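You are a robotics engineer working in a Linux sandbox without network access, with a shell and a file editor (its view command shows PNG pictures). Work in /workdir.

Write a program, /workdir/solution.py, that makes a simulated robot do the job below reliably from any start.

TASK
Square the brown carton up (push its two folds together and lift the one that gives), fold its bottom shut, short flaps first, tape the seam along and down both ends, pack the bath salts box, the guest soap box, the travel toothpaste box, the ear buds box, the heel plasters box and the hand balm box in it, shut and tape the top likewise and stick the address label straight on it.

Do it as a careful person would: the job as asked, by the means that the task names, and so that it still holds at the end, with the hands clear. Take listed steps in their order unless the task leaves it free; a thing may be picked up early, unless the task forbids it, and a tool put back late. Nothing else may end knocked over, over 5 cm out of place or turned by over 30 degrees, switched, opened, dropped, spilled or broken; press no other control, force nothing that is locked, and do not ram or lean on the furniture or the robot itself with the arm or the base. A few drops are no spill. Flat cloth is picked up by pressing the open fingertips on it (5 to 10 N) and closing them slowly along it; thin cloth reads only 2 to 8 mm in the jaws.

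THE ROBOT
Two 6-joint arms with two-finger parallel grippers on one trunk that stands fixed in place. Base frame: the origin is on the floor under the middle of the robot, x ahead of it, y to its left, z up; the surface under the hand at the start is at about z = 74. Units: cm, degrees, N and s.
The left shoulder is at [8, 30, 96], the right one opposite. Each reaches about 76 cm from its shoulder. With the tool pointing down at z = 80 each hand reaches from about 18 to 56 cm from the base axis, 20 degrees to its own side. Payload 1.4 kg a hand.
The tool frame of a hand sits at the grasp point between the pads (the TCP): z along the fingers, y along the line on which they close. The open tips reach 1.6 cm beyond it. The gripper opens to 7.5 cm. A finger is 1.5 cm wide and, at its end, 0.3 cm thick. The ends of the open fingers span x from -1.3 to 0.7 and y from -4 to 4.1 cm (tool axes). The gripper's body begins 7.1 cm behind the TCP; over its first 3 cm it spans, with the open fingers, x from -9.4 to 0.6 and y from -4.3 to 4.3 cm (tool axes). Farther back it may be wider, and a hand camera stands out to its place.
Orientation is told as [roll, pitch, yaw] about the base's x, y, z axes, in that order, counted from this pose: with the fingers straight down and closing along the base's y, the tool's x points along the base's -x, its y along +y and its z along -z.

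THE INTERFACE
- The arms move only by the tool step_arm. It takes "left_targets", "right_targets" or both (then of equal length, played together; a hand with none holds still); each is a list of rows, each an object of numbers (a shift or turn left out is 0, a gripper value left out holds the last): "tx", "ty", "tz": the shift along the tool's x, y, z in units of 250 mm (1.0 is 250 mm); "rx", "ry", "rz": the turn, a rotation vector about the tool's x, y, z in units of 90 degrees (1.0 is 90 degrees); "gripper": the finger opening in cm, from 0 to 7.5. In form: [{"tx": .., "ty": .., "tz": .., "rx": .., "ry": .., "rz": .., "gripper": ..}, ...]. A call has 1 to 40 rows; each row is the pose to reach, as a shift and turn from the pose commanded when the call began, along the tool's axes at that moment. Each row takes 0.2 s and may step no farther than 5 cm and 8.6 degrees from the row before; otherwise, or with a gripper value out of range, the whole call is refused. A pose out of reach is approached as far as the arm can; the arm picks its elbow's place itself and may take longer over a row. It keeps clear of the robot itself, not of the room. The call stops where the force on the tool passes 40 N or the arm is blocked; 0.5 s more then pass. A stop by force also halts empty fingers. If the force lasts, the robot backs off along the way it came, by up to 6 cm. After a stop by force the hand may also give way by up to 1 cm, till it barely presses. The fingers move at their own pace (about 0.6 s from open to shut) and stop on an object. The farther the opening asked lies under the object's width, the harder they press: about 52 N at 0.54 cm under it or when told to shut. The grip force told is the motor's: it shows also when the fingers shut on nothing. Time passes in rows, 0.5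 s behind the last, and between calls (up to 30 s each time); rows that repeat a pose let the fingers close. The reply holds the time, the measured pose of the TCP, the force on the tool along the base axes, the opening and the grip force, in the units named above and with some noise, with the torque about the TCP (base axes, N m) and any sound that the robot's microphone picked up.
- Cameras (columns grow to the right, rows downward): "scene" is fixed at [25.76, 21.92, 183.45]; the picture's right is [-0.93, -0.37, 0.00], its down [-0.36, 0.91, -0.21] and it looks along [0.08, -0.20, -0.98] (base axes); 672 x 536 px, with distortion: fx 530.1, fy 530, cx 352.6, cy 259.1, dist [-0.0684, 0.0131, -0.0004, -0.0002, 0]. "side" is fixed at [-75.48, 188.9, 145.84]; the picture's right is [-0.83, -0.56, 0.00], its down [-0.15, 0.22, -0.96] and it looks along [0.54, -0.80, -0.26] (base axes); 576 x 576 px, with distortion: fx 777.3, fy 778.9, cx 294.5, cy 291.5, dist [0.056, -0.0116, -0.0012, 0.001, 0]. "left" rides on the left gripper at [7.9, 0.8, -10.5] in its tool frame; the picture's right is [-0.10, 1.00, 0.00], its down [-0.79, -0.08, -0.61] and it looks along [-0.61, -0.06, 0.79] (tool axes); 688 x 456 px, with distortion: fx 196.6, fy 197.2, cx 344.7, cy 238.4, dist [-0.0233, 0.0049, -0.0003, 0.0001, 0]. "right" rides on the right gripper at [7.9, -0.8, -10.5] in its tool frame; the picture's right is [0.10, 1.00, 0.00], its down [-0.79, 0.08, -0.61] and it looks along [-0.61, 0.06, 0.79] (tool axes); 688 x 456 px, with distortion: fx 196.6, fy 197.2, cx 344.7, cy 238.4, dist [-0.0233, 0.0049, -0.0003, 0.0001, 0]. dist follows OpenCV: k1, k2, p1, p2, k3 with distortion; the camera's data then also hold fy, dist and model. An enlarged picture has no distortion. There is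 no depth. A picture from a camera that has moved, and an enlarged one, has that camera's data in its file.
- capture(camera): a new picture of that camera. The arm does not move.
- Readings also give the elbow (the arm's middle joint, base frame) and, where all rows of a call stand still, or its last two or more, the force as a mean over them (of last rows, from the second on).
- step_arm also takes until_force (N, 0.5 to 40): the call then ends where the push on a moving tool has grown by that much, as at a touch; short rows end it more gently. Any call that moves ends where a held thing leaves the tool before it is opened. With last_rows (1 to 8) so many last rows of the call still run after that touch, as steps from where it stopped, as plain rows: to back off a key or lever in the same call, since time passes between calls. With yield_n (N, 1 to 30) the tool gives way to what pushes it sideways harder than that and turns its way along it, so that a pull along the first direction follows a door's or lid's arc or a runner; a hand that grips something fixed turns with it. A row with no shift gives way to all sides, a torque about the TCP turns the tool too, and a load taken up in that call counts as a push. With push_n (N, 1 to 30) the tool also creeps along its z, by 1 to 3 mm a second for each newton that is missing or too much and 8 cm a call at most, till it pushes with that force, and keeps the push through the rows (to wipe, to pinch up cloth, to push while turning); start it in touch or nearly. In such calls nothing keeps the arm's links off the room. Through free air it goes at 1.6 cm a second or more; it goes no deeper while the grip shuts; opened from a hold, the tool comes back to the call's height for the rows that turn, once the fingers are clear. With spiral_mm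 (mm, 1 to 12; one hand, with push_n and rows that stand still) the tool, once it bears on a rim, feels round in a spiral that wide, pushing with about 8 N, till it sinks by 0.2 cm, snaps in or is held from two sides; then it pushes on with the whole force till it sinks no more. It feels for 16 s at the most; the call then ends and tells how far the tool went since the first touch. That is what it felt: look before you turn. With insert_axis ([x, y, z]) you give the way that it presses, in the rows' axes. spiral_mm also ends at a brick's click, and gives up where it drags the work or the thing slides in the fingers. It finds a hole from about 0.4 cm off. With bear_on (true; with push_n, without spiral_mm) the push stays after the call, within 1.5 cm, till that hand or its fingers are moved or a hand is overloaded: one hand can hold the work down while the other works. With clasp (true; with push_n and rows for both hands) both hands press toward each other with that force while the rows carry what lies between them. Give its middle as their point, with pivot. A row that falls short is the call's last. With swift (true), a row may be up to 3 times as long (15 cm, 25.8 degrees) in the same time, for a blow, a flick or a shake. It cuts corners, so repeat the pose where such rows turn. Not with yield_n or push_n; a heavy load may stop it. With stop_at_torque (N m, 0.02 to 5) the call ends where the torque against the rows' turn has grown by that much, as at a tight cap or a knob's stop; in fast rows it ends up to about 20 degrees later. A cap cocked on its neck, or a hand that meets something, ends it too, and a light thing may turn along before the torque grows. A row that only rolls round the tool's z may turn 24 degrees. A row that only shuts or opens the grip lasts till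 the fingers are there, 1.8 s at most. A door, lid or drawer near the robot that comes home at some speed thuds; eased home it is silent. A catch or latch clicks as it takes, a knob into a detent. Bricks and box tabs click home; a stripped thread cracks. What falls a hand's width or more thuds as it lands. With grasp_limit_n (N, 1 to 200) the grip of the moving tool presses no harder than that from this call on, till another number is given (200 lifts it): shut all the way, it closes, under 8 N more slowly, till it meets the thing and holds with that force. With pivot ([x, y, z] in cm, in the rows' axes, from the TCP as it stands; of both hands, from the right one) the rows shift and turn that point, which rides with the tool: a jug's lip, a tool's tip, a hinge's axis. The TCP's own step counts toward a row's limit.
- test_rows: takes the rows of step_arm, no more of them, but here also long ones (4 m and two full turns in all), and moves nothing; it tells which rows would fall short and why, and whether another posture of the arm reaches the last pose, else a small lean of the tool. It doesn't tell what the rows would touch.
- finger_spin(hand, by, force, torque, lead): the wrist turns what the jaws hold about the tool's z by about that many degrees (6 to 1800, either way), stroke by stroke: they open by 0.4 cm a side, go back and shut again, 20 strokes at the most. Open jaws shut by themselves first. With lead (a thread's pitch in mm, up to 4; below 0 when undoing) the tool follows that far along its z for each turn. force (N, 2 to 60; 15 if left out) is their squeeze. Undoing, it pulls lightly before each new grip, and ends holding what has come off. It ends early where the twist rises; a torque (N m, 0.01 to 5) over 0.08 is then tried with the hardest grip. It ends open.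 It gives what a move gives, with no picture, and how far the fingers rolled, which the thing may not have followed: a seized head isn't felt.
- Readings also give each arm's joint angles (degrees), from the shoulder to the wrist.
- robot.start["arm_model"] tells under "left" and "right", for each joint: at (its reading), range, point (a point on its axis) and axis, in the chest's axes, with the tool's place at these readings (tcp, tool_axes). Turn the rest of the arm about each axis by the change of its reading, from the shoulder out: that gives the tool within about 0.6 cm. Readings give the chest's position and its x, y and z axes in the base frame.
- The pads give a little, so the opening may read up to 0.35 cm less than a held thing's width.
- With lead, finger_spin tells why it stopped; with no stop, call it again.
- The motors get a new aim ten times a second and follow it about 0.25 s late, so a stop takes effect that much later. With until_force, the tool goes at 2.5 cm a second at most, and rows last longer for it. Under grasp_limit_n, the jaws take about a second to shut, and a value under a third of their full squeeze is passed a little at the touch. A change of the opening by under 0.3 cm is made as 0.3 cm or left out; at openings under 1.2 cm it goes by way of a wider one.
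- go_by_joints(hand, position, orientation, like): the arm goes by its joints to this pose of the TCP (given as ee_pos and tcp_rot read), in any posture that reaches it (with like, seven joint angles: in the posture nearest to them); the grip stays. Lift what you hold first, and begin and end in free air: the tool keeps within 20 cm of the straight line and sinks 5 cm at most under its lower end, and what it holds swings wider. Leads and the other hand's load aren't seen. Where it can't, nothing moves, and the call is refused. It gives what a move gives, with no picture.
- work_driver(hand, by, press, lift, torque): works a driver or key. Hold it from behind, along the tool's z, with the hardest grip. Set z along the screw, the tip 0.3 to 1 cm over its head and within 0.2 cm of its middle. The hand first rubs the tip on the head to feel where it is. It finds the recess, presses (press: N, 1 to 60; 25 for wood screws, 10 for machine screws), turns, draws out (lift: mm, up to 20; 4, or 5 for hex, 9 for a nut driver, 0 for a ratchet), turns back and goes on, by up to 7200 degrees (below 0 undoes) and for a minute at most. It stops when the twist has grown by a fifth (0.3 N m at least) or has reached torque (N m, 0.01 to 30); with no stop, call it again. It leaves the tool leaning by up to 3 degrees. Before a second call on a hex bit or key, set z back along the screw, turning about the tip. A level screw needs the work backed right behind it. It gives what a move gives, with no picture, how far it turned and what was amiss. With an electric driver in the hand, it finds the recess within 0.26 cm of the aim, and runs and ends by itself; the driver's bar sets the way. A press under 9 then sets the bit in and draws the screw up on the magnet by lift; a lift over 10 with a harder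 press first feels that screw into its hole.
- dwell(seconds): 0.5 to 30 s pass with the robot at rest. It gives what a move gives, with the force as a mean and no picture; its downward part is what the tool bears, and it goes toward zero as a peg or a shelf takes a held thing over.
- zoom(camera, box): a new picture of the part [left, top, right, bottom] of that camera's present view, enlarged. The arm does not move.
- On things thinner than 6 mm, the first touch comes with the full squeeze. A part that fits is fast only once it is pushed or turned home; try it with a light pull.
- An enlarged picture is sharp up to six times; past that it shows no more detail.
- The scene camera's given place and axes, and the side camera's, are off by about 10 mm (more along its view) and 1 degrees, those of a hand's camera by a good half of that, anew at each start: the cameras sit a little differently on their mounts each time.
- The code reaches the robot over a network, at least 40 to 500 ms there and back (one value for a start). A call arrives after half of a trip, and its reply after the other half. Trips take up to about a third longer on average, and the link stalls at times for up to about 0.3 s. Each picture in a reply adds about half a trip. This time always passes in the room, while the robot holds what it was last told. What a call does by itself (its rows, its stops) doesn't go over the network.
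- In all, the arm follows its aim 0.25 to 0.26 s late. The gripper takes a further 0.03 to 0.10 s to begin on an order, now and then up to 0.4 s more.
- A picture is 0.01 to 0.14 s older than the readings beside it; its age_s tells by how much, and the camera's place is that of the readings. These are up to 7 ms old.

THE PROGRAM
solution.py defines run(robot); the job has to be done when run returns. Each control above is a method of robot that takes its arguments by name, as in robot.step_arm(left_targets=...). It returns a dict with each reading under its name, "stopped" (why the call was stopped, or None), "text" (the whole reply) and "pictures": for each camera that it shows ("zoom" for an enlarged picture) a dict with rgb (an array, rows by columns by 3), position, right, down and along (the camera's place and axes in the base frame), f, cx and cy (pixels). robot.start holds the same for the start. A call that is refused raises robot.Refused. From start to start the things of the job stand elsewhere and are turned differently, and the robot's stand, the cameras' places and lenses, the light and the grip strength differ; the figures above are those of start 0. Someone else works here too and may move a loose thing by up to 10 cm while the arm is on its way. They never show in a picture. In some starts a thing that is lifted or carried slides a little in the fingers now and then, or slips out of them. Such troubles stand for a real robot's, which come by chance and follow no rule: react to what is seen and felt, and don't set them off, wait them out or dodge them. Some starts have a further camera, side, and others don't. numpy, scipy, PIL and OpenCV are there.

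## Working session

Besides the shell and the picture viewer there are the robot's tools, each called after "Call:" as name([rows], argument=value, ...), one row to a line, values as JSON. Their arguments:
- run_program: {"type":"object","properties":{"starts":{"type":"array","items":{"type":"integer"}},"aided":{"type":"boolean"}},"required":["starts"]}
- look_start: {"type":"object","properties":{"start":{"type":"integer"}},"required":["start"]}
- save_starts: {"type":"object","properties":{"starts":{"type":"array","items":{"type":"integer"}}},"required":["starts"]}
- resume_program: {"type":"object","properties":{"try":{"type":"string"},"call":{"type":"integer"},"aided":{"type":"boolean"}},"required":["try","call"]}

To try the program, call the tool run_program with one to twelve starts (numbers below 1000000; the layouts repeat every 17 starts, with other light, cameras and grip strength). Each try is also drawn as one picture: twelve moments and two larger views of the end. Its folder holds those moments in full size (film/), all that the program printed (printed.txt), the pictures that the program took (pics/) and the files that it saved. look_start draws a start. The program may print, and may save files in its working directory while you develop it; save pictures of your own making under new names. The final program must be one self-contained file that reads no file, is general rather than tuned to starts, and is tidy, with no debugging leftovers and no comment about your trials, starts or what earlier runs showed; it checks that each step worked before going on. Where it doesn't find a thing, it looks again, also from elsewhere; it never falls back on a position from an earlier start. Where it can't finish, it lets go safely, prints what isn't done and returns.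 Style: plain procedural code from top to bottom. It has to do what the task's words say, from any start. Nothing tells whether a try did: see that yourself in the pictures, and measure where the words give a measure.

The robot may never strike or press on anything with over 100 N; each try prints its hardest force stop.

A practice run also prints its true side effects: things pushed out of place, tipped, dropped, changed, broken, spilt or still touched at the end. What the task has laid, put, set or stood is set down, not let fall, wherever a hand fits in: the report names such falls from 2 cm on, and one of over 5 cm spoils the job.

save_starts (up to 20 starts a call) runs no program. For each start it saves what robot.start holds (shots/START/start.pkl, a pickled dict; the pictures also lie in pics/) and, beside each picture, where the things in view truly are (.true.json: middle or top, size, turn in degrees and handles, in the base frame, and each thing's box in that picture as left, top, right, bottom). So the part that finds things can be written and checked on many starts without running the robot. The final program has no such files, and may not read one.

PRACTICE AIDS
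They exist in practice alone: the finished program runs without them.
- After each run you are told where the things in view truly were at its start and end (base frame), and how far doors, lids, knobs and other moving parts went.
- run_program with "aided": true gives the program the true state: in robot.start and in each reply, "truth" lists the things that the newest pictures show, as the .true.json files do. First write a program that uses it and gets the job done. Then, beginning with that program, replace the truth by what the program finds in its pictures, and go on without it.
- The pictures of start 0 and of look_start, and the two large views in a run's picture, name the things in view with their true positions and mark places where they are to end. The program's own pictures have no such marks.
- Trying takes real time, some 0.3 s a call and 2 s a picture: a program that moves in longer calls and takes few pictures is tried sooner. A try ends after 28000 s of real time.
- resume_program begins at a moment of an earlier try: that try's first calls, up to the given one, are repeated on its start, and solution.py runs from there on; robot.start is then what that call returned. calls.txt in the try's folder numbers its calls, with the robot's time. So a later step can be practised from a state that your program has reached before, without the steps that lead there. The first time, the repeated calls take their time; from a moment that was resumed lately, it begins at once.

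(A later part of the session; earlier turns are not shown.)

```bash
cd /workdir && ls . src exp tools && wc -l src/*.py && cat src/kin.py
```

```text
.:
build.py
exp
pics
runs
shots
solution.py
src
start0
tmp
tools

exp:
e1.py
e10.py
e11.py
e12.py
e13.py
e14.py
e15.py
e16.py
e17.py
e18.py
e19.py
e2.py
e20.py
e21.py
e22.py
e23.py
e24.py
e25.py
e26.py
e27.py
e3.py
e4.py
e5.py
e6.py
e7.py
e8.py
e9.py

src:
ORDER
dev.py
kin.py
motion.py
shapes.py

tools:
common.py
fit0.py
hand_view.py
ik_clasp.py
ik_fold.py
ik_tape.py
ik_tape2.py
ik_tip.py
kin_check.py
kin_check2.py
last.sh
mont.py
overview.py
reach.py
  388 src/dev.py
  128 src/kin.py
  182 src/motion.py
   97 src/shapes.py
  795 total
import math
import time

import cv2
import numpy as np
from scipy import ndimage
from scipy.optimize import least_squares
from scipy.spatial.transform import Rotation

HANDS = ("left", "right")
SIDE = {"left": 1.0, "right": -1.0}
TABLE = 74.0
X, Y, Z = np.eye(3)
TOOL_DOWN = np.diag([-1.0, 1.0, -1.0])
JOINT_LOW = np.array([-140.0, -88.0, 2.0, -88.0, -88.0, -118.0])
JOINT_HIGH = np.array([140.0, 118.0, 175.0, 88.0, 88.0, 118.0])
JOINT_STIFFNESS = np.array([80.0, 80.0, 80.0, 11.0, 11.0, 11.0])


def vec(*a):
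    return np.array(a, float)


def unit(v):
    return np.asarray(v, float) / np.linalg.norm(v)


def turn(axis, degrees):
    return cv2.Rodrigues(unit(axis) * math.radians(degrees))[0]


def rotvec(R):
    return Rotation.from_matrix(R).as_rotvec()


def from_rotvec(v):
    return cv2.Rodrigues(np.asarray(v, float))[0]


def angle_between(A, B):
    return math.degrees(np.linalg.norm(rotvec(A.T @ B)))


def wrap(degrees, period=360.0):
    return (degrees + period / 2) % period - period / 2


def rpy(roll, pitch, yaw):
    return turn(Z, yaw) @ turn(Y, pitch) @ turn(X, roll) @ TOOL_DOWN


def to_rpy(R):
    return Rotation.from_matrix(R @ TOOL_DOWN).as_euler("xyz", degrees=True)


def tool(along, closing):
    """Tool axes with the fingers along one direction and closing along the other."""
    z = unit(along)
    y = unit(np.asarray(closing, float) - z * np.dot(z, closing))
    return np.column_stack([np.cross(y, z), y, z])


def aim(heading, lean, roll=0.0):
    """Tool axes leaning from straight down toward a heading, rolled about the fingers."""
    return turn(Z, heading) @ turn(Y, -lean) @ TOOL_DOWN @ turn(Z, roll)


def arm_base(hand):
    return vec(6.0, 30.0 * SIDE[hand], 96.0)


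def joints_of(reply, hand):
    q = reply[hand + "_joint angles"]
    s = -SIDE[hand]
    return vec(s * q[0], q[1], q[3], q[4], s * (q[5] - 90.0), s * q[6])


def joint_readings(q, hand):
    s = -SIDE[hand]
    return [float(a) for a in (s * q[0], q[1], 0.0, q[2], q[3], 90.0 + s * q[4], s * q[5])]


def arm_chain(hand, q):
    """Places of shoulder, elbow, wrist, wrist centre and TCP, and the tool's axes."""
    A = turn(Z, q[0])
    shoulder = arm_base(hand) + A @ vec(2.0, 0, 0)
    elbow = shoulder + A @ turn(Y, q[1]) @ vec(0, 0, 26.4)
    wrist = elbow + A @ turn(Y, q[1] + q[2] - 90) @ vec(24.5, 0, 6.0)
    B = A @ turn(Y, q[1] + q[2] + q[3] - 180)
    centre = wrist + B @ vec(0, 0, -7.4)
    R = B @ turn(X, -q[4]) @ turn(Z, -q[5]) @ TOOL_DOWN
    return [shoulder, elbow, wrist, centre, centre + R @ vec(4.4, 0, 16.635)], R


def forward(hand, q):
    points, R = arm_chain(hand, q)
    return points[-1], R


def inverse(hand, p, R, stretch=False):
    """Joint angles for a pose of the TCP; where it is too far, None or the stretched arm's."""
    c = p - R @ vec(4.4, 0, 16.635) - arm_base(hand)
    a = math.atan2(c[1], c[0])
    M = turn(Z, -math.degrees(a)) @ R @ TOOL_DOWN
    pitch = math.atan2(M[0, 2], M[2, 2])
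    swing = math.asin(max(-1.0, min(1.0, M[1, 2])))
    roll = math.atan2(-M[1, 0], M[1, 1])
    r = math.hypot(c[0], c[1]) - 2.0 + 7.4 * math.sin(pitch)
    h = c[2] + 7.4 * math.cos(pitch)
    upper, fore = 26.4, math.hypot(24.5, 6.0)
    cos_bend = (r * r + h * h - upper ** 2 - fore ** 2) / (2 * upper * fore)
    if abs(cos_bend) > 1:
        if not stretch:
            return None
        cos_bend = math.copysign(1.0, cos_bend)
    bend = math.acos(cos_bend)
    b = math.atan2(r, h) - math.atan2(fore * math.sin(bend), upper + fore * cos_bend)
    e = bend + math.atan2(6.0, 24.5)
    return np.degrees([a, b, e, pitch + math.pi - b - e, swing, roll])


def jacobian(hand, q):
    """Rows for the six joints: the TCP's way (m) and turn for a radian of each."""
    (shoulder, elbow, wrist, centre, p), R = arm_chain(hand, q)
    A = turn(Z, q[0])
    joints = [(arm_base(hand), Z), (shoulder, A @ Y), (elbow, A @ Y), (wrist, A @ Y),
              (centre, -A @ turn(Y, q[1] + q[2] + q[3] - 180) @ X), (centre, R @ Z)]
    return np.array([np.r_[np.cross(axis, p - point) / 100, axis] for point, axis in joints])
```

```bash
cd /workdir && cat src/motion.py src/shapes.py
```

```text
# ---------------------------------------------------------------- moving the arms

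class State:
    """What the program knows: the robot, its last readings and what has been measured."""


S = State()


class Trouble(Exception):
    """A step did not work and cannot be made good."""


def begin(robot):
    S.robot = robot
    S.now = robot.start
    S.flaw = {hand: np.zeros(18) for hand in HANDS}
    S.sent = {hand: read_pose(hand) for hand in HANDS}
    S.goal = {}
    S.load = {hand: (0.0, np.zeros(3)) for hand in HANDS}


def read_pose(hand):
    return np.array(S.now[hand + "_ee_pos"], float), rpy(*S.now[hand + "_tcp_rot"])


def to_true(hand, pose, flaw=None):
    """Where the tool truly is when the motors read this pose.

    A flaw holds six joint offsets, the camera mount's shift and turn, and the arm base's."""
    flaw = S.flaw[hand] if flaw is None else flaw
    p, R = forward(hand, inverse(hand, *pose, stretch=True) + flaw[:6])
    tilt = from_rotvec(np.radians(flaw[15:18]))
    return arm_base(hand) + flaw[12:15] + tilt @ (p - arm_base(hand)), tilt @ R


def true_joints(hand, pose, stretch=False):
    """The joint readings that put the tool truly at this pose."""
    flaw = S.flaw[hand]
    tilt = from_rotvec(np.radians(flaw[15:18])).T
    p = arm_base(hand) + tilt @ (pose[0] - arm_base(hand) - flaw[12:15])
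    q = inverse(hand, p, tilt @ pose[1], stretch)
    return None if q is None else q - flaw[:6]


def to_read(hand, pose):
    """The pose to send for a true one; its third part, if any, is a force and torque to exert there."""
    q = true_joints(hand, pose, stretch=True)
    weight, centre = S.load[hand]
    effort = wrench(weight * Z, pose[1] @ centre) + (pose[2] if len(pose) > 2 else 0)
    return forward(hand, q + np.degrees(jacobian(hand, q) @ effort / JOINT_STIFFNESS))


def wrench(push, lever):
    return np.r_[push, np.cross(lever, push) / 100]


def placed(point, R, offset, push=(0, 0, 0)):
    """The pose that puts a point riding with the tool at a place, where it exerts a force."""
    return point - R @ offset, R, wrench(push, R @ offset)


def slack(hand, pose):
    """Degrees left before the nearest joint's end; below zero where the pose is out of reach."""
    q = true_joints(hand, pose)
    if q is None:
        return -90.0
    return float(min((q - JOINT_LOW).min(), (JOINT_HIGH - q).min(), q[2] - 22.0))


def where(hand):
    return to_true(hand, read_pose(hand))


def aimed(hand):
    return S.goal.get(hand) or to_true(hand, S.sent[hand])


def gap(hand):
    return S.now[hand + "_finger_gap"]


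def force(hand):
    return np.array(S.now[hand + "_ft_force"], float)


def between(a, b, t):
    """The pose a fraction t of the way from pose a to pose b."""
    push = sum(share * pose[2] for share, pose in ((1 - t, a), (t, b)) if len(pose) > 2)
    return a[0] + t * (b[0] - a[0]), a[1] @ from_rotvec(t * rotvec(a[1].T @ b[1])), push + np.zeros(6)


def as_row(origin, pose):
    shift = origin[1].T @ (pose[0] - origin[0]) / 25.0
    spin = rotvec(origin[1].T @ pose[1]) / (math.pi / 2)
    return dict(zip(("tx", "ty", "tz", "rx", "ry", "rz"), map(float, (*shift, *spin))))


def move(left=None, right=None, step=2.0, swing=6.0, grip=None, hold=0, **options):
    """Lead the hands through lists of true poses; true if nothing stopped them."""
    paths = {hand: path for hand, path in (("left", left), ("right", right)) if path}
    rows = {hand: [] for hand in paths}
    last = {hand: aimed(hand) for hand in paths}
    for k in range(max(len(path) for path in paths.values())):
        goal = {hand: path[min(k, len(path) - 1)] for hand, path in paths.items()}
        ends = [(to_read(h, last[h]), to_read(h, goal[h])) for h in paths]
        count = max(max(np.linalg.norm(b[0] - a[0]) / step, angle_between(a[1], b[1]) / swing) for a, b in ends)
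        count = max(1, math.ceil(count - 1e-6))
        for hand in paths:
            rows[hand] += [to_read(hand, between(last[hand], goal[hand], (i + 1) / count))
                           for i in range(count)]
        last = goal
    S.goal.update(last)
    return play({hand: poses + poses[-1:] * hold for hand, poses in rows.items()}, grip, **options)


def play(rows, grip=None, **options):
    """Send poses, as the motors read them, in as few calls as they allow."""
    total = len(next(iter(rows.values())))
    first = 0
    while first < total:
        end = min(total, first + 40)
        for hand in rows:
            for k in range(first + 1, end):
                if angle_between(S.sent[hand][1], rows[hand][k][1]) > 150:
                    end = k
                    break
        call = {}
        for hand in rows:
            call[hand + "_targets"] = [as_row(S.sent[hand], pose) for pose in rows[hand][first:end]]
            if grip and hand in grip:
                call[hand + "_targets"][0]["gripper"] = float(grip[hand])
        S.now = S.robot.step_arm(**call, **options)
        for hand in rows:
            if S.now["stopped"]:
                S.sent[hand] = nearest_on([S.sent[hand]] + rows[hand][first:end], read_pose(hand))
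                S.goal.pop(hand, None)
            else:
                S.sent[hand] = rows[hand][end - 1]
        if S.now["stopped"]:
            return False
        first = end
    return True


def nearest_on(path, pose):
    """The pose on a path that lies nearest to the given one."""
    options = [between(a, b, t)[:2] for a, b in zip(path, path[1:]) for t in np.linspace(0, 1, 11)]
    return min(options, key=lambda o: np.linalg.norm(o[0] - pose[0]) + 0.1 * angle_between(o[1], pose[1]))


def swing_to(hand, pose):
    """Go by the joints, through free air."""
    a, b = true_joints(hand, aimed(hand), True), true_joints(hand, pose, True)
    count = 1 + int(abs(b - a).max() / 4)
    path = [to_true(hand, forward(hand, a + (b - a) * (k + 1) / count)) for k in range(count - 1)]
    return move(**{hand: path + [pose]}, step=4.5, swing=8.0)


def fingers(hand, opening, rows=4, **options):
    return play({hand: [S.sent[hand]] * rows}, {hand: opening}, **options)


def rest(seconds=0.5):
    S.now = S.robot.dwell(seconds=seconds)


def settle(tolerance=0.15, **goals):
    """Make up for what the soft joints fall short of these poses, in free air."""
    for _ in range(4):
        paths = {}
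        for hand, goal in goals.items():
            p, R = where(hand)
            if np.linalg.norm(goal[0] - p) > tolerance or angle_between(goal[1], R) > 6 * tolerance:
                sent = aimed(hand)
                paths[hand] = [(sent[0] + 0.9 * (goal[0] - p),
                                from_rotvec(0.9 * rotvec(goal[1] @ R.T)) @ sent[1])]
        if not paths:
            return
        move(**paths)


# ---------------------------------------------------------------- shapes and clearance

# Balls (x, y, z, radius) in the tool frame that cover a finger, y from its inner face, and the rest of the hand.
FINGER = np.array([
    (0.25, 0.15, 1.3, 0.3), (-0.6, 0.15, 1.3, 0.3), (0.2, 0.3, 0.2, 0.4), (-0.7, 0.3, 0.2, 0.4), (-1.6, 0.3, 0.2, 0.4),
    (0.1, 0.5, -1.2, 0.5), (-1.3, 0.5, -1.2, 0.5), (-2.7, 0.5, -1.2, 0.5), (-0.1, 0.8, -2.7, 0.75),
    (-2.0, 0.8, -2.7, 0.75), (-3.8, 0.8, -2.7, 0.75), (-0.3, 1.2, -4.3, 1.0), (-2.6, 1.2, -4.3, 1.0),
    (-4.9, 1.2, -4.3, 1.0), (-0.4, 1.7, -6.2, 1.1), (-2.5, 1.7, -6.2, 1.1), (-4.6, 1.7, -6.2, 1.1),
    (-6.6, 1.7, -6.0, 1.1), (-8.6, 1.7, -6.5, 1.1)])
PALM = np.array(
    [(x, y, -8.3, 1.3) for x in (-8.3, -5.7, -3.1, -0.5) for y in (-3.3, -1.1, 1.1, 3.3)]
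    + [(-4.4, 0, -11.5, 3.0), (-4.4, 0, -14.5, 3.0), (-8.2, 0, -10.4, 1.8), (-4.4, 0, -18.0, 4.2)]
    + [(x, 0, -12.6, 0.8) for x in (-0.5, 1.0, 2.5, 4.0, 5.5, 7.0)] + [(8.5, 0, -12.1, 2.0)])
TIP = vec(-0.2, 0, 1.6)


def moved(balls, pose):
    return np.column_stack([pose[0] + balls[:, :3] @ pose[1].T, balls[:, 3]])


def finger_balls(opening, beyond=9.0):
    """Balls of both fingers, without those nearer to the tips than a given z."""
    one = FINGER[FINGER[:, 2] < beyond] + (0, opening / 2, 0, 0)
    return np.vstack([one, one * (1, -1, 1, 1)])


def arm_balls(hand, q):
    (shoulder, elbow, wrist, centre, _), _ = arm_chain(hand, q)
    bend = elbow + turn(Z, q[0]) @ turn(Y, q[1] + q[2] - 90) @ vec(6.0, 0, 6.0)
    links = ((0.8 * shoulder + 0.2 * elbow, elbow, 4, 4.3), (bend, wrist, 5, 3.8), (wrist, centre, 2, 3.8))
    return np.array([(*(a + (b - a) * t), r) for a, b, n, r in links for t in np.arange(1, n + 1) / n])


def body_balls(hand, pose, opening, beyond=9.0, arm=True):
    balls = moved(np.vstack([finger_balls(opening, beyond), PALM]), pose)
    return np.vstack([balls, arm_balls(hand, true_joints(hand, pose, True))]) if arm else balls


def block(centre, R, half):
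    return np.asarray(centre, float), R, np.asarray(half, float)


def clearance(balls, blocks):
    """The least distance between some balls and some blocks."""
    if not len(blocks):
        return 99.0
    centres, axes, halves = (np.array(part) for part in zip(*blocks))
    out = abs((balls[None, :, :3] - centres[:, None]) @ axes) - halves[:, None]
    distance = np.linalg.norm(np.maximum(out, 0), axis=2) + np.minimum(out.max(2), 0)
    return float((distance - balls[:, 3]).min())


def apart(a, b):
    """The least distance between two sets of balls."""
    return float((np.linalg.norm(a[:, None, :3] - b[:, :3], axis=2) - a[:, 3:] - b[:, 3]).min())


# The squared carton's frame: x to its right wall, y to its front wall, z to its top.
WALL = 0.35
LONG, WIDE, HIGH = 11.35, 7.85, 5.05
FLAP = 7.55
FACES = {"right": X, "left": -X, "front": Y, "back": -Y}
ENDS = {"top": 1.0, "bottom": -1.0}


def is_short(face):
    return face in ("left", "right")


def flap_frame(face, end, angle):
    """A flap's hinge, and its axes: along the hinge, to its free edge and out of its outer face."""
    out, up = FACES[face], ENDS[end] * Z
    hinge = out * ((LONG if is_short(face) else WIDE) - WALL / 2) + up * (HIGH - WALL * is_short(face))
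    c, s = math.cos(math.radians(angle)), math.sin(math.radians(angle))
    edge, normal = c * up - s * out, c * out + s * up
    return hinge, np.column_stack([np.cross(edge, normal), edge, normal])


def carton_blocks(pose, flaps, without=()):
    """Walls and flaps of the squared carton; flaps maps (face, end) to an angle from the wall's line."""
    p, R = pose[:2]
    blocks = []
    for face, out in FACES.items():
        half = (WALL / 2, WIDE, HIGH - WALL) if is_short(face) else (LONG, WALL / 2, HIGH)
        blocks.append(block(p + R @ (out * ((LONG if is_short(face) else WIDE) - WALL / 2)), R, half))
        for end in ENDS:
            if (face, end) not in without:
                hinge, axes = flap_frame(face, end, flaps.get((face, end), 0.0))
                blocks.append(block(p + R @ (hinge + axes[:, 1] * FLAP / 2), R @ axes,
                                    (7.2 if is_short(face) else 10.7, FLAP / 2, WALL / 2)))
    return blocks


TABLE_TOP = block((70, 0, TABLE - 5), np.eye(3), (55, 90, 5))
STAND = block((0, 0, 86.3), np.eye(3), (18.5, 42.5, 3.2))
```

```bash
cd /workdir && cat src/dev.py build.py exp/e27.py
```

```text
# ---------------------------------------------------------------- DEV harness
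import pickle, os, traceback
from PIL import Image
np.set_printoptions(precision=2, suppress=True, linewidth=200, legacy="1.25")


class Counter:
    def __init__(self, robot, n=0):
        self._r = robot; self.n = n; self.start = robot.start; self.Refused = robot.Refused
        self.truth = {}
        self._t(robot.start)

    def _t(self, r):
        if r.get("truth"):
            self.truth = {k: t for k, t in self.truth.items() if "now" not in t}
        for t in r.get("truth") or []:
            self.truth[t["name"]] = t

    def __getattr__(self, name):
        f = getattr(self._r, name)
        def call(**k):
            try:
                r = f(**k)
            finally:
                self.n += 1
            self._t(r)
            for key in r:
                if "sound" in key or "heard" in key: print(f"  [call {self.n} {key}: {r[key]}]")
            if r.get("stopped"):
                print(f"  [call {self.n} {name}: {r['stopped'][:110]}]")
            return r
        return call


def checkpoint(name):
    d = {k: v for k, v in S.__dict__.items() if k != "robot"}
    d["now"] = {k: v for k, v in S.now.items() if k != "pictures"}
    pickle.dump((S.robot.n, d), open(f"ck_{name}.pkl", "wb"))
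    print(f"== checkpoint {name} at call {S.robot.n} t={S.now['clock']}")


def dev_begin(robot, resume=None):
    if resume:
        n, d = pickle.loads(resume)
        S.__dict__.update(d)
        S.robot = Counter(robot, n)
        S.__dict__.setdefault('load', {h: (0.0, np.zeros(3)) for h in HANDS})
        S.goal = {h: g if len(g) < 3 else (g[0], g[1], np.r_[g[2], np.zeros(6 - len(g[2]))]) for h, g in S.goal.items()}
    else:
        begin(Counter(robot))


def show(tag="", hands=HANDS):
    for h in hands:
        p, R = where(h); a = aimed(h)
        print(f"{S.robot.n} {tag} {h[0]} tip={(p + R @ TIP0).round(1)} lag={(a[0] - p).round(1)} F={force(h).round(0)} gap={gap(h)}".replace("  ", " "))


def project_dev(pic, P):
    A = np.array([pic["right"], pic["down"], pic["along"]])
    c = (np.atleast_2d(P) - pic["position"]) @ A.T
    x = c[:, :2] / c[:, 2:]
    if "dist" in pic:
        r2 = (x ** 2).sum(1, keepdims=True)
        x = x * (1 + pic["dist"][0] * r2 + pic["dist"][1] * r2 ** 2)
    return x * pic["f"] + [pic["cx"], pic["cy"]]


def snap(name, centre=None, size=40, cams=("scene", "side")):
    """Save enlarged pictures round a point."""
    ims = []
    for cam in cams:
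        if cam in ("left", "right"):
            ims.append(S.robot.capture(camera=cam)["pictures"][cam]["rgb"]); continue
        if cam not in S.cams:
            continue
        c = S.cams[cam]
        u = project_dev(c, centre)[0]
        w = size / np.linalg.norm(np.array(centre) - c["position"]) * c["f"] / 2
        H, W = c["shape"]
        u = np.clip(u, [w, w * 0.8], [W - w, H - w * 0.8])
        box = [int(max(0, u[0] - w)), int(max(0, u[1] - w * 0.8)), int(min(W, u[0] + w)), int(min(H, u[1] + w * 0.8))]
        ims.append(S.robot.zoom(camera=cam, box=box)["pictures"]["zoom"]["rgb"])
    ims = [cv2.resize(i, (int(i.shape[1] * 480 / i.shape[0]), 480), interpolation=cv2.INTER_AREA) for i in ims]
    Image.fromarray(np.hstack(ims)).save(f"s_{name}.png")


def dev_cams(robot):
    S.cams = {k: dict({a: b for a, b in p.items() if a != "rgb"}, shape=p["rgb"].shape[:2]) for k, p in robot.start["pictures"].items() if k in ("scene", "side")}


def carton_truth(tag="", refresh=True):
    T = S.robot.truth
    out = []
    c = T.get("brown carton")
    if c:
        out.append(f"C {c['centre']} yaw {c['yaw']} tilt {c['tilt']}")
    for k, t in sorted(T.items()):
        if "now" in t:
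            out.append("".join(w[0] for w in k.split()[2:]) + f"={t['now']:.0f}")
    print("   T", tag, " ".join(out))


def close_up(name, hand, point, size):
    """Enlarged hand camera picture round a point."""
    c = S.robot.capture(camera=hand)["pictures"][hand]
    u = project_dev(c, point)[0]
    w = size / np.linalg.norm(np.array(point) - c["position"]) * c["f"] / 2
    H, W = c["rgb"].shape[:2]
    box = [int(max(0, u[0] - w)), int(max(0, u[1] - w * 0.75)), int(min(W, u[0] + w)), int(min(H, u[1] + w * 0.75))]
    try:
        z = S.robot.zoom(camera=hand, box=box)["pictures"]["zoom"]
    except Exception as e:
        print("zoom failed", box, e); z = c
    Image.fromarray(z["rgb"]).save(f"s_{name}.png")
    return z


TIP0 = vec(-0.3, 0, 1.6)


def tp(p, R, F=np.zeros(3), tip=TIP0):
    return placed(np.array(p, float), R, tip, F)


def theta():
    T = S.robot.truth
    for k, t in T.items():
        if k.endswith("left wall") or k.endswith("right wall"): return t["now"]
        if k.endswith("back wall"): return round(180 - t["now"], 1)


def look(tag=""):
    S.robot.truth = {}
    for c in S.cams:
        S.robot.capture(camera=c)
    carton_truth(tag)


DEV_FLAW = {5: {'left': [-0.37, 0.13, 0.82, -1.18, -1.64, -0.31, 1.19, -0.23, -1.32, -0.06, -0.0, 0.06, 0.01, -0.23, 0.19, 0.16, -0.29, -0.09], 'right': [-0.0, -0.76, 1.48, -2.72, 0.21, -0.03, -0.72, 0.24, -0.02, 0.11, -0.7, -0.03, -0.35, 0.16, 0.3, -0.46, -0.4, -0.0]}, 3: {'left': [-0.04, 1.27, -0.53, -0.17, -0.16, 4.14, -0.69, 0.56, 1.04, -0.71, -0.46, 0.21, -0.27, -0.14, 0.3, -0.04, -0.35, -0.01], 'right': [0.4, -0.1, 1.24, -0.88, 0.87, 7.08, -1.11, 0.29, 1.06, 0.18, -0.32, 0.37, 0.14, -0.72, 0.14, -0.07, -0.9, 0.1]}, 9: {'left': [-0.42, -0.06, 0.19, -1.52, -2.53, -2.87, -0.1, -0.01, -0.28, 0.16, 0.13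, -0.23, -0.69, -0.29, -0.0, 0.26, -0.51, -0.1], 'right': [0.34, 0.07, 0.73, -1.53, 1.29, -1.33, 1.68, 0.33, -1.1, -0.52, 0.34, -0.24, -0.14, 0.26, 0.32, -0.21, -0.09, 0.08]}}


def dev_flaw(n):
    S.flaw = {h: np.array(DEV_FLAW[n][h]) for h in HANDS}


def jlog(h):
    q = joints_of(S.now, h); qc = inverse(h, *S.sent[h], stretch=True)
    tau = jacobian(h, q) @ np.r_[force(h), S.now[h + "_ft_torque"]]
    S.__dict__.setdefault("jl", []).append((h, q, qc, tau))


def frame():
    c=S.robot.truth['brown carton']; C=np.array(c['centre']); C[2]=74
    u=turn(Z,c['yaw'])@X
    return C,u,np.cross(Z,u),turn(Z,c['yaw']+90)
def cs(th): return math.cos(math.radians(th)), math.sin(math.radians(th))
def corner(B,u,th,r=15):
    c,s=cs(th)
    return B+r*(c*u+s*Z)+0.4*Z+0.35*(s*u-c*Z)


ROLLER = vec(14.17, -5.05, 0)
def gun_axes(s, beta):
    c, n = cs(beta)
    gx = -(n * s + c * Z); gy = -c * s + n * Z
    return np.column_stack([gx, gy, np.cross(gx, gy)])
def gun_pose(roller, G, F=np.zeros(3)):
    gp, gR = S.grip
    return placed(roller, G @ gR, gR.T @ (ROLLER - gp), F)
def gun_truth(tag=''):
    t = S.robot.truth.get('red tape gun')
    p, R = where('right'); G = R @ S.grip[1].T; o = p - G @ S.grip[0]
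    print(f"{S.robot.n} {tag} gun", t and (t['centre'], t['yaw'], t['tilt']), 'model', o.round(1), 'roller', (o + G @ ROLLER).round(1), 'F', force('right').round(0), 'gap', gap('right'))
def see(point, size=25):
    c = S.cams['scene']; u = project_dev(c, point)[0]
    w = size / np.linalg.norm(np.array(point) - c["position"]) * c["f"] / 2
    H, W = c["shape"]; u = np.clip(u, [w, w * 0.8], [W - w, H - w * 0.8])
    S.robot.zoom(camera='scene', box=[int(u[0] - w), int(u[1] - w * 0.8), int(u[0] + w), int(u[1] + w * 0.8)])
def cam_pose(hand, eye, target, up):
    """tool pose that puts the hand camera at eye, with target ~25 deg above the picture centre (clear of the fingers)."""
    a = unit(target - eye); y = unit(np.cross(up, a))
    z = turn(y, 20) @ a
    R = tool(z, y)
    return eye - R @ vec(7.9, 0.8 * SIDE[hand], -10.5), R
def best_view(hand, eye, target):
    opts = []
    for a in range(0, 360, 10):
        d = unit(target - eye); e = unit(np.cross(d, [0.3, 0.2, 1]))
        P = cam_pose(hand, eye, target, turn(d, a) @ e)
        opts.append((min(slack(hand, P), 25) + 0.1 * min(P[0][2], 88), P))
    return max(opts, key=lambda o: o[0])[1]
def box_truth(refresh=True, tag=None):
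    """centre and axes (e1 to the right wall, e2 to the front wall, e3 to the top) of the squared carton"""
    if refresh:
        S.robot.truth = {}
        for c in list(S.cams) + (list(HANDS) if refresh == 2 else []): S.robot.capture(camera=c)
    T = S.robot.truth; A = []; B = []
    W = {'left': vec(-11.17, 0, 0), 'right': vec(11.17, 0, 0), 'front': vec(0, 7.67, 0), 'back': vec(0, -7.67, 0)}
    if 'brown carton' in T: A.append(W['front']); B.append(T['brown carton']['centre'])
    if 'brown carton inside' in T: A.append(vec(0, 0, -4.5)); B.append(T['brown carton inside']['top'])
    for w, p in W.items():
        if f'brown carton {w} wall' in T: A.append(p); B.append(T[f'brown carton {w} wall']['centre'])
        for e, s in (('top', 1), ('bottom', -1)):
            t = T.get(f'brown carton {w} {e} flap')
            if t: A.append(p + s * (4.7 if w in ('left', 'right') else 5.05) * Z); B.append(t['pivot'])
    A = np.array(A); B = np.array(B)
    R = Rotation.align_vectors(B - B.mean(0), A - A.mean(0))[0].as_matrix()
    O = B.mean(0) - R @ A.mean(0)
    if tag is not None:
        print(f"{S.robot.n} B {tag} O={O.round(1)} e1={R[:,0].round(2)} e3={R[:,2].round(2)} err={abs(A @ R.T + O - B).max():.1f} " +
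              " ".join("".join(w[0] for w in k.split()[2:]) + f"={t['now']:.0f}" for k, t in sorted(T.items()) if 'now' in t))
    return O, R
def clasp_pose(O,a,e,side,ang,flip,F=0,out=0):
    inward=a*side
    R=tool(cs(ang)[0]*inward+cs(ang)[1]*e,np.cross(a,e))
    if ((R@X)@inward>0)!=flip: R=R@turn(Z,180)
    return tp(O-inward*(11.35+out),R,F*inward)
def tip(h0,h1,w0,to=None,F=7,snaps=True,sign=1):
    O,K=box_truth(tag='before'); a=K[:,0]*np.sign(-K[1,0]); a=unit(a*[1,1,0]); f=np.cross(Z,a)
    to=O if to is None else to
    cfg={}
    def P(h,t,up,F,out=0,c=None):
        ang,t0,flip=c or cfg[h]
        o=O+(to-O)*t/90; o[2]=74+h0*cs(t)[0]+max(w0*cs(t)[1],0)*(1 if t<89 else h1/w0)+up
        tt=t0+(t if sign>0 else 90-t)
        return clasp_pose(o,a,cs(tt)[0]*f-cs(tt)[1]*Z,SIDE[h],ang,flip,F,out)
    for h in HANDS:
        best=max((min(slack(h,P(h,t,1,0,0,(ang,t0,flip))) for t in (0,22,45,67,90)),ang,t0,flip) for ang in (20,30,40) for t0 in range(20,61,10) for flip in (0,1))
        cfg[h]=best[1:]; print(h,best)
    for h in HANDS: swing_to(h,P(h,0,6,0,7))
    play({h:[S.sent[h]]*3 for h in HANDS},{'left':6,'right':6})
    def both(seq,**k): move(*[[P(h,*s) for s in seq] for h in HANDS],**k)
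    both([(0,0,0,3),(0,0,0,0.7)]); both([(0,0,F)],step=0.7,hold=2); box_truth(tag='clasped'); show()
    if snaps: snap('b',O,60)
    for t in (0,15,30,45,60,75,90):
        both([(t,3,F)],step=1.5,swing=4,hold=1); box_truth(tag=t,refresh=False); show()
        if t in (0,30): snap(f'b{t}',O,50)
    both([(90,-0.7,F)],step=1,hold=2); box_truth(tag='down')
    both([(90,-0.3,0),(90,0,0,5)],step=1); box_truth(tag='free')
    if snaps: snap('c',O,60)
import itertools
def flaps_truth():
    return {tuple(k.split()[2:4]): t['now'] for k, t in S.robot.truth.items() if k.endswith('flap')}
def compose(a, b): return a[0] + a[1] @ b[0], a[1] @ b[1]
def standing(x, y, heading, up):
    """carton pose; up=+1 top up, -1 bottom up (on its top flaps)"""
    e1 = turn(Z, heading) @ X; e3 = up * Z
    return vec(x, y, TABLE + (5.25 if up > 0 else 12.62)), np.column_stack([e1, np.cross(e3, e1), e3])
def best(options, score):
    top = (-1e9, None)
    for o in options:
        m = 1e9
        for v in score(*o):
            m = min(m, v)
            if m <= top[0]: break
        else: top = (m, o)
    return top
def pinch_local(face, end, along, depth, psi, flip):
    h, A = flap_frame(face, end, 0)
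    z = -cs(psi)[0] * A[:, 1] + cs(psi)[1] * A[:, 0]
    return h + along * A[:, 0] + (FLAP - depth) * A[:, 1], tool(z, A[:, 2] * (1 if flip else -1))
def tip_path(a, b, n=8, lift=1.5):
    out = []
    corners = np.array([(x, y, z) for x in (-11.35, 11.35) for y in (-7.85, 7.85) for z in (-12.62, 12.62)])
    for k in range(n + 1):
        p, R, _ = between(a, b, k / n)
        p[2] = TABLE + lift - (corners @ R.T)[:, 2].min()
        out.append((p, R))
    return out
def tip_plan(a, b, hand, along, psi, flip, pre, n=6):
    L = pinch_local('back', 'bottom', along, 3.0, psi, flip)
    path = tip_path(a, b, n)
    first = between(a, b, pre / 90)[1]
    return [(compose(a, L)[0], first @ L[1])] + [(compose(P, L)[0], (P[1] if k / n > pre / 90 else first) @ L[1]) for k, P in enumerate(path)], L
def tip_score(a, b):
    own = carton_blocks((np.zeros(3), np.eye(3)), {})
    def score(hand, along, psi, flip, pre):
        path, L = tip_plan(a, b, hand, along, psi, flip, pre)
        for P in path: yield slack(hand, P) / 10 - pre / 100
        yield clearance(moved(PALM, L), own) * 2
        yield clearance(body_balls(hand, path[0], 5), carton_blocks(a, {}, [('back', 'bottom')])) * 2
        for P in path: yield clearance(body_balls(hand, P, 3), [TABLE_TOP, STAND])
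    return score
def panel(face, end):
    """true hinge and frame of a flap's wall from truth"""
    t = S.robot.truth[f'brown carton {face} {end} flap']
    return np.array(t['pivot']), np.array(t['axis']), t['now']
def fl(tag=''):
    print(S.robot.n, tag, " ".join("".join(w[0] for w in k.split()[2:]) + f"={t['now']:.1f}" for k, t in sorted(S.robot.truth.items()) if 'now' in t), S.robot.truth.get('brown carton',{}).get('centre'))
def arc(H, inward, r, a, up=Z):
    c, s = cs(a)
    return H + r * (c * up + s * inward) + 0.2 * (s * up - c * inward)
def flap_push(C, face, end, a, R, along=0.0, r=5.8):
    h, A = flap_frame(face, end, a)
    return placed(C[0] + C[1] @ (h + along * A[:, 0] + r * A[:, 1] + 0.3 * A[:, 2]), R, TIP)
def fold_score(C, hand, face, end, a, along=0.0, flaps={}):
    fl_ = dict(flaps); fl_[(face, end)] = a
    allb = carton_blocks(C, fl_); rest_ = carton_blocks(C, fl_, [(face, end)]) + [STAND, TABLE_TOP]
    def score(h, lean, roll):
        P = flap_push(C, face, end, a, aim(h, lean, roll), along)
        yield slack(hand, P) / 10
        yield clearance(body_balls(hand, P, 0, -1.0, False), allb) * 3
        yield clearance(body_balls(hand, P, 0), rest_)
    return score
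def hinges(end):
    """hinge middles and inward normals from truth (any shear)"""
    S.robot.truth = {}
    for c in S.cams: S.robot.capture(camera=c)
    T = S.robot.truth; th = theta(); c = T['brown carton']
    e1 = turn(Z, c['yaw']) @ X; up = Z if end == 'top' else -Z
    e2 = np.cross(up, e1); d = cs(th)[0] * e1 - cs(th)[1] * e2
    F = np.array(c['centre']); O = F + 7.67 * d
    n = unit(np.cross(d, Z)); n *= np.sign(n @ e1)
    return O, {'front': (F + 5.05 * Z, -e2), 'back': (F + 15.34 * d + 5.05 * Z, e2), 'left': (O - 11.17 * e1 + 4.7 * Z, n), 'right': (O + 11.17 * e1 + 4.7 * Z, -n)}
def lerp_R(keys, a):
    ks = sorted(keys); a = min(max(a, ks[0]), ks[-1])
    return aim(*[np.interp(a, ks, [keys[k][i] for k in ks]) for i in range(3)])
def improve(start, steps, score, rounds=5):
    """Pattern search on a score that is the least of what a generator yields."""
    top = best([start], score); steps = np.array(steps, float)
    for _ in range(rounds):
        while True:
            near = [tuple(np.array(top[1]) + s * d) for d in np.diag(steps) for s in (1, -1)]
            new = best([top[1]] + near, score)
            if new[0] <= top[0] + 0.01: break
            top = new
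        steps /= 2
    return top
def need(hand, poses, least=2):
    s = [round(slack(hand, P)) for P in poses]
    if min(s) < least: raise Exception(f'{hand} out of reach {s}')
def fold_plan(C, hand, face, end, angles, along, flaps={}, other=None):
    scores = [fold_score(C, hand, face, end, a, along, flaps) for a in angles]
    inward = -C[1] @ FACES[face]; hd = math.degrees(math.atan2(inward[1], inward[0]))
    def mix(o, a):
        t = np.clip(a / angles[-1], 0, 1); return [(1 - t) * o[i] + t * o[i + 3] for i in range(3)]
    def score(*o):
        for a, sc in zip(angles, scores):
            yield from sc(*mix(o, a))
            if other: yield apart(other(a), body_balls(hand, flap_push(C, face, end, a, aim(*mix(o, a)), along), 0)) - 0.5
            yield 10 * (aim(*mix(o, a))[:, 2] @ -(C[1] @ flap_frame(face, end, a)[1][:, 2]))
    init = best([(hd + d0, l0, r, hd + d1, l1, r) for d0 in (-80, -50, 0, 50, 80) for d1 in (-120, -60, 0, 60, 120) for l0 in (35, 55) for l1 in (15, 40) for r in (-40, 0, 40)], score)
    s, o = improve(init[1], [16, 10, 20] * 2, score, 3)
    print(hand, face, round(s, 1), np.round(o))
    return lambda a: aim(*mix(o, a))
def tip_over(b):
    a=box_truth(tag='before')
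    sc,opt=best(itertools.product(['left'],(-5,-2,0,2,5),range(-50,51,10),(0,1),(15,)),tip_score(a,b)); print(sc,opt)
    path,L=tip_plan(a,b,*opt,n=9)
    p,R=path[0]; back=a[1]@L[1]@Z
    swing_to('left',(p-12*back+6*Z,R)); fingers('left',7.5)
    move([(p-7*back,R),(p,R)]); box_truth(tag='at')
    move([(p+1.5*Z,R)],grip={'left':0},hold=5); box_truth(tag='pinched')
    move(path[2:],step=1.5,swing=4); box_truth(tag='up')
    P=compose(b,L)
    move([(P[0]-1.5*Z,P[1])],step=0.5,hold=2); box_truth(tag='down'); show()
    fingers('left',3); p,R=where('left'); move([(p+7*Z,R)]); fingers('left',0); box_truth(tag='free')

PARK = {'left': (vec(15, 58, 100), aim(70, 30)), 'right': (vec(15, -58, 100), aim(-70, 30))}
def up(hand, dz, *more):
    p, R = aimed(hand)[:2]; move(**{hand: [(p + dz * Z, R)]})
def yaw_carton(C, D, end='bottom'):
    def sc(along, psi, flip):
        L = pinch_local('back', end, along, 2.0, psi, flip)
        for P in (C, D): yield slack('left', compose(P, L)) / 10
        yield clearance(moved(PALM, L), carton_blocks((np.zeros(3), np.eye(3)), {})) * 2
    s, o = best(itertools.product((-5, -2, 0, 2, 5), range(-50, 51, 10), (0, 1)), sc); L = pinch_local('back', end, o[0], 2.0, *o[1:])
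    p, R = compose(C, L); swing_to('left', (p + 6 * Z, R)); fingers('left', 4); move([(p, R)]); fingers('left', 0, 5)
    move([compose((between(C, D, t)[0] + 0.3 * Z, between(C, D, t)[1]), L) for t in (0.3, 0.6, 1)], step=1, swing=4, hold=1)
    fingers('left', 3); up('left', 6); fingers('left', 0)
def break_long(C, end, flaps, top=80):
    Rl = fold_plan(C, 'left', 'back', end, (0, 40, top), 0, flaps)
    Rr = fold_plan(C, 'right', 'front', end, (0, 40, top), 0, flaps, lambda a: body_balls('left', flap_push(C, 'back', end, a, Rl(a)), 0))
    def P(h, a, F):
        face, R = ('back', Rl(a)) if h == 'left' else ('front', Rr(a))
        hh, A = flap_frame(face, end, a)
        return placed(C[0] + C[1] @ (hh + 5.8 * A[:, 1] + 0.3 * A[:, 2]), R, TIP, -F * C[1] @ A[:, 2])
    for h in HANDS: need(h, [P(h, a, 0) for a in (-20, 0, 45, top)])
    for h in HANDS: p, R = P(h, -25, 0)[:2]; swing_to(h, (p + 5 * Z, R))
    def both(seq, **k): move(*[[P(h, *a) for a in seq] for h in HANDS], **k)
    both([(-20, 0)]); both([(0, 1)], step=0.7)
    for a, F in ((15, 5), (30, 7), (45, 7), (60, 7), (top, 7)):
        both([(a, F)], step=0.8, hold=1); fl(a)
    show(); snap('long', C[0] + 3 * Z, 50)
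    both([(60, 3), (40, 0), (20, 0)]); fl('back')
#!/usr/bin/env python3
"""build.py exp.py [checkpoint.pkl] -> solution.py (dev build)"""
import sys, os, pickle, base64
parts = [p.strip() for p in open('src/ORDER').read().split()]
src = ''.join(open(f'src/{p}.py').read() for p in parts) + open('src/dev.py').read()
resume = 'None'
if len(sys.argv) > 2:
    raw = open(sys.argv[2], 'rb').read()
    n = pickle.loads(raw)[0]
    print('resume', os.path.dirname(sys.argv[2]), 'call', n)
    resume = f'__import__("base64").b64decode({base64.b64encode(raw)!r})'
src += '\n\n' + open(sys.argv[1]).read()
src += f'''

def run(robot):
    resume = {resume}
    dev_begin(robot, resume)
    if not resume:
        dev_cams(robot)
    try:
        main()
    except Exception:
        traceback.print_exc(file=__import__("sys").stdout)
    checkpoint("end")
'''
open('solution.py', 'w').write(src)
compile(src, 'solution.py', 'exec')
def main():
    rng=np.random.default_rng(1); log=[]
    for h in HANDS: swing_to(h,(vec(35,32*SIDE[h],98),aim(0,30)))
    for k in range(60):
        paths={}
        for h in HANDS:
            while True:
                if k%3==0: P=(vec(rng.uniform(32,55),rng.uniform(18,40)*SIDE[h],rng.uniform(92,104)),aim(rng.uniform(-40,40),rng.uniform(10,55),rng.uniform(-50,50)))
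                else: a=aimed(h); P=(a[0]+rng.normal(0,1.5,3),from_rotvec(rng.normal(0,0.06,3))@a[1])
                if slack(h,P)>10 and P[0][2]>90: break
            paths[h]=P
        q0={h:joints_of(S.now,h) for h in HANDS}
        if k%3==0:
            for h in HANDS: swing_to(h,paths[h])
        else: move(**{h:[paths[h]] for h in HANDS},step=1 if k%2 else 2,hold=k%2)
        for h in HANDS: log.append((h,k,q0[h],inverse(h,*S.sent[h]),inverse(h,*read_pose(h),True),np.r_[force(h),S.now[h+'_ft_torque']]))
    pickle.dump(log,open('fr.pkl','wb'))
```

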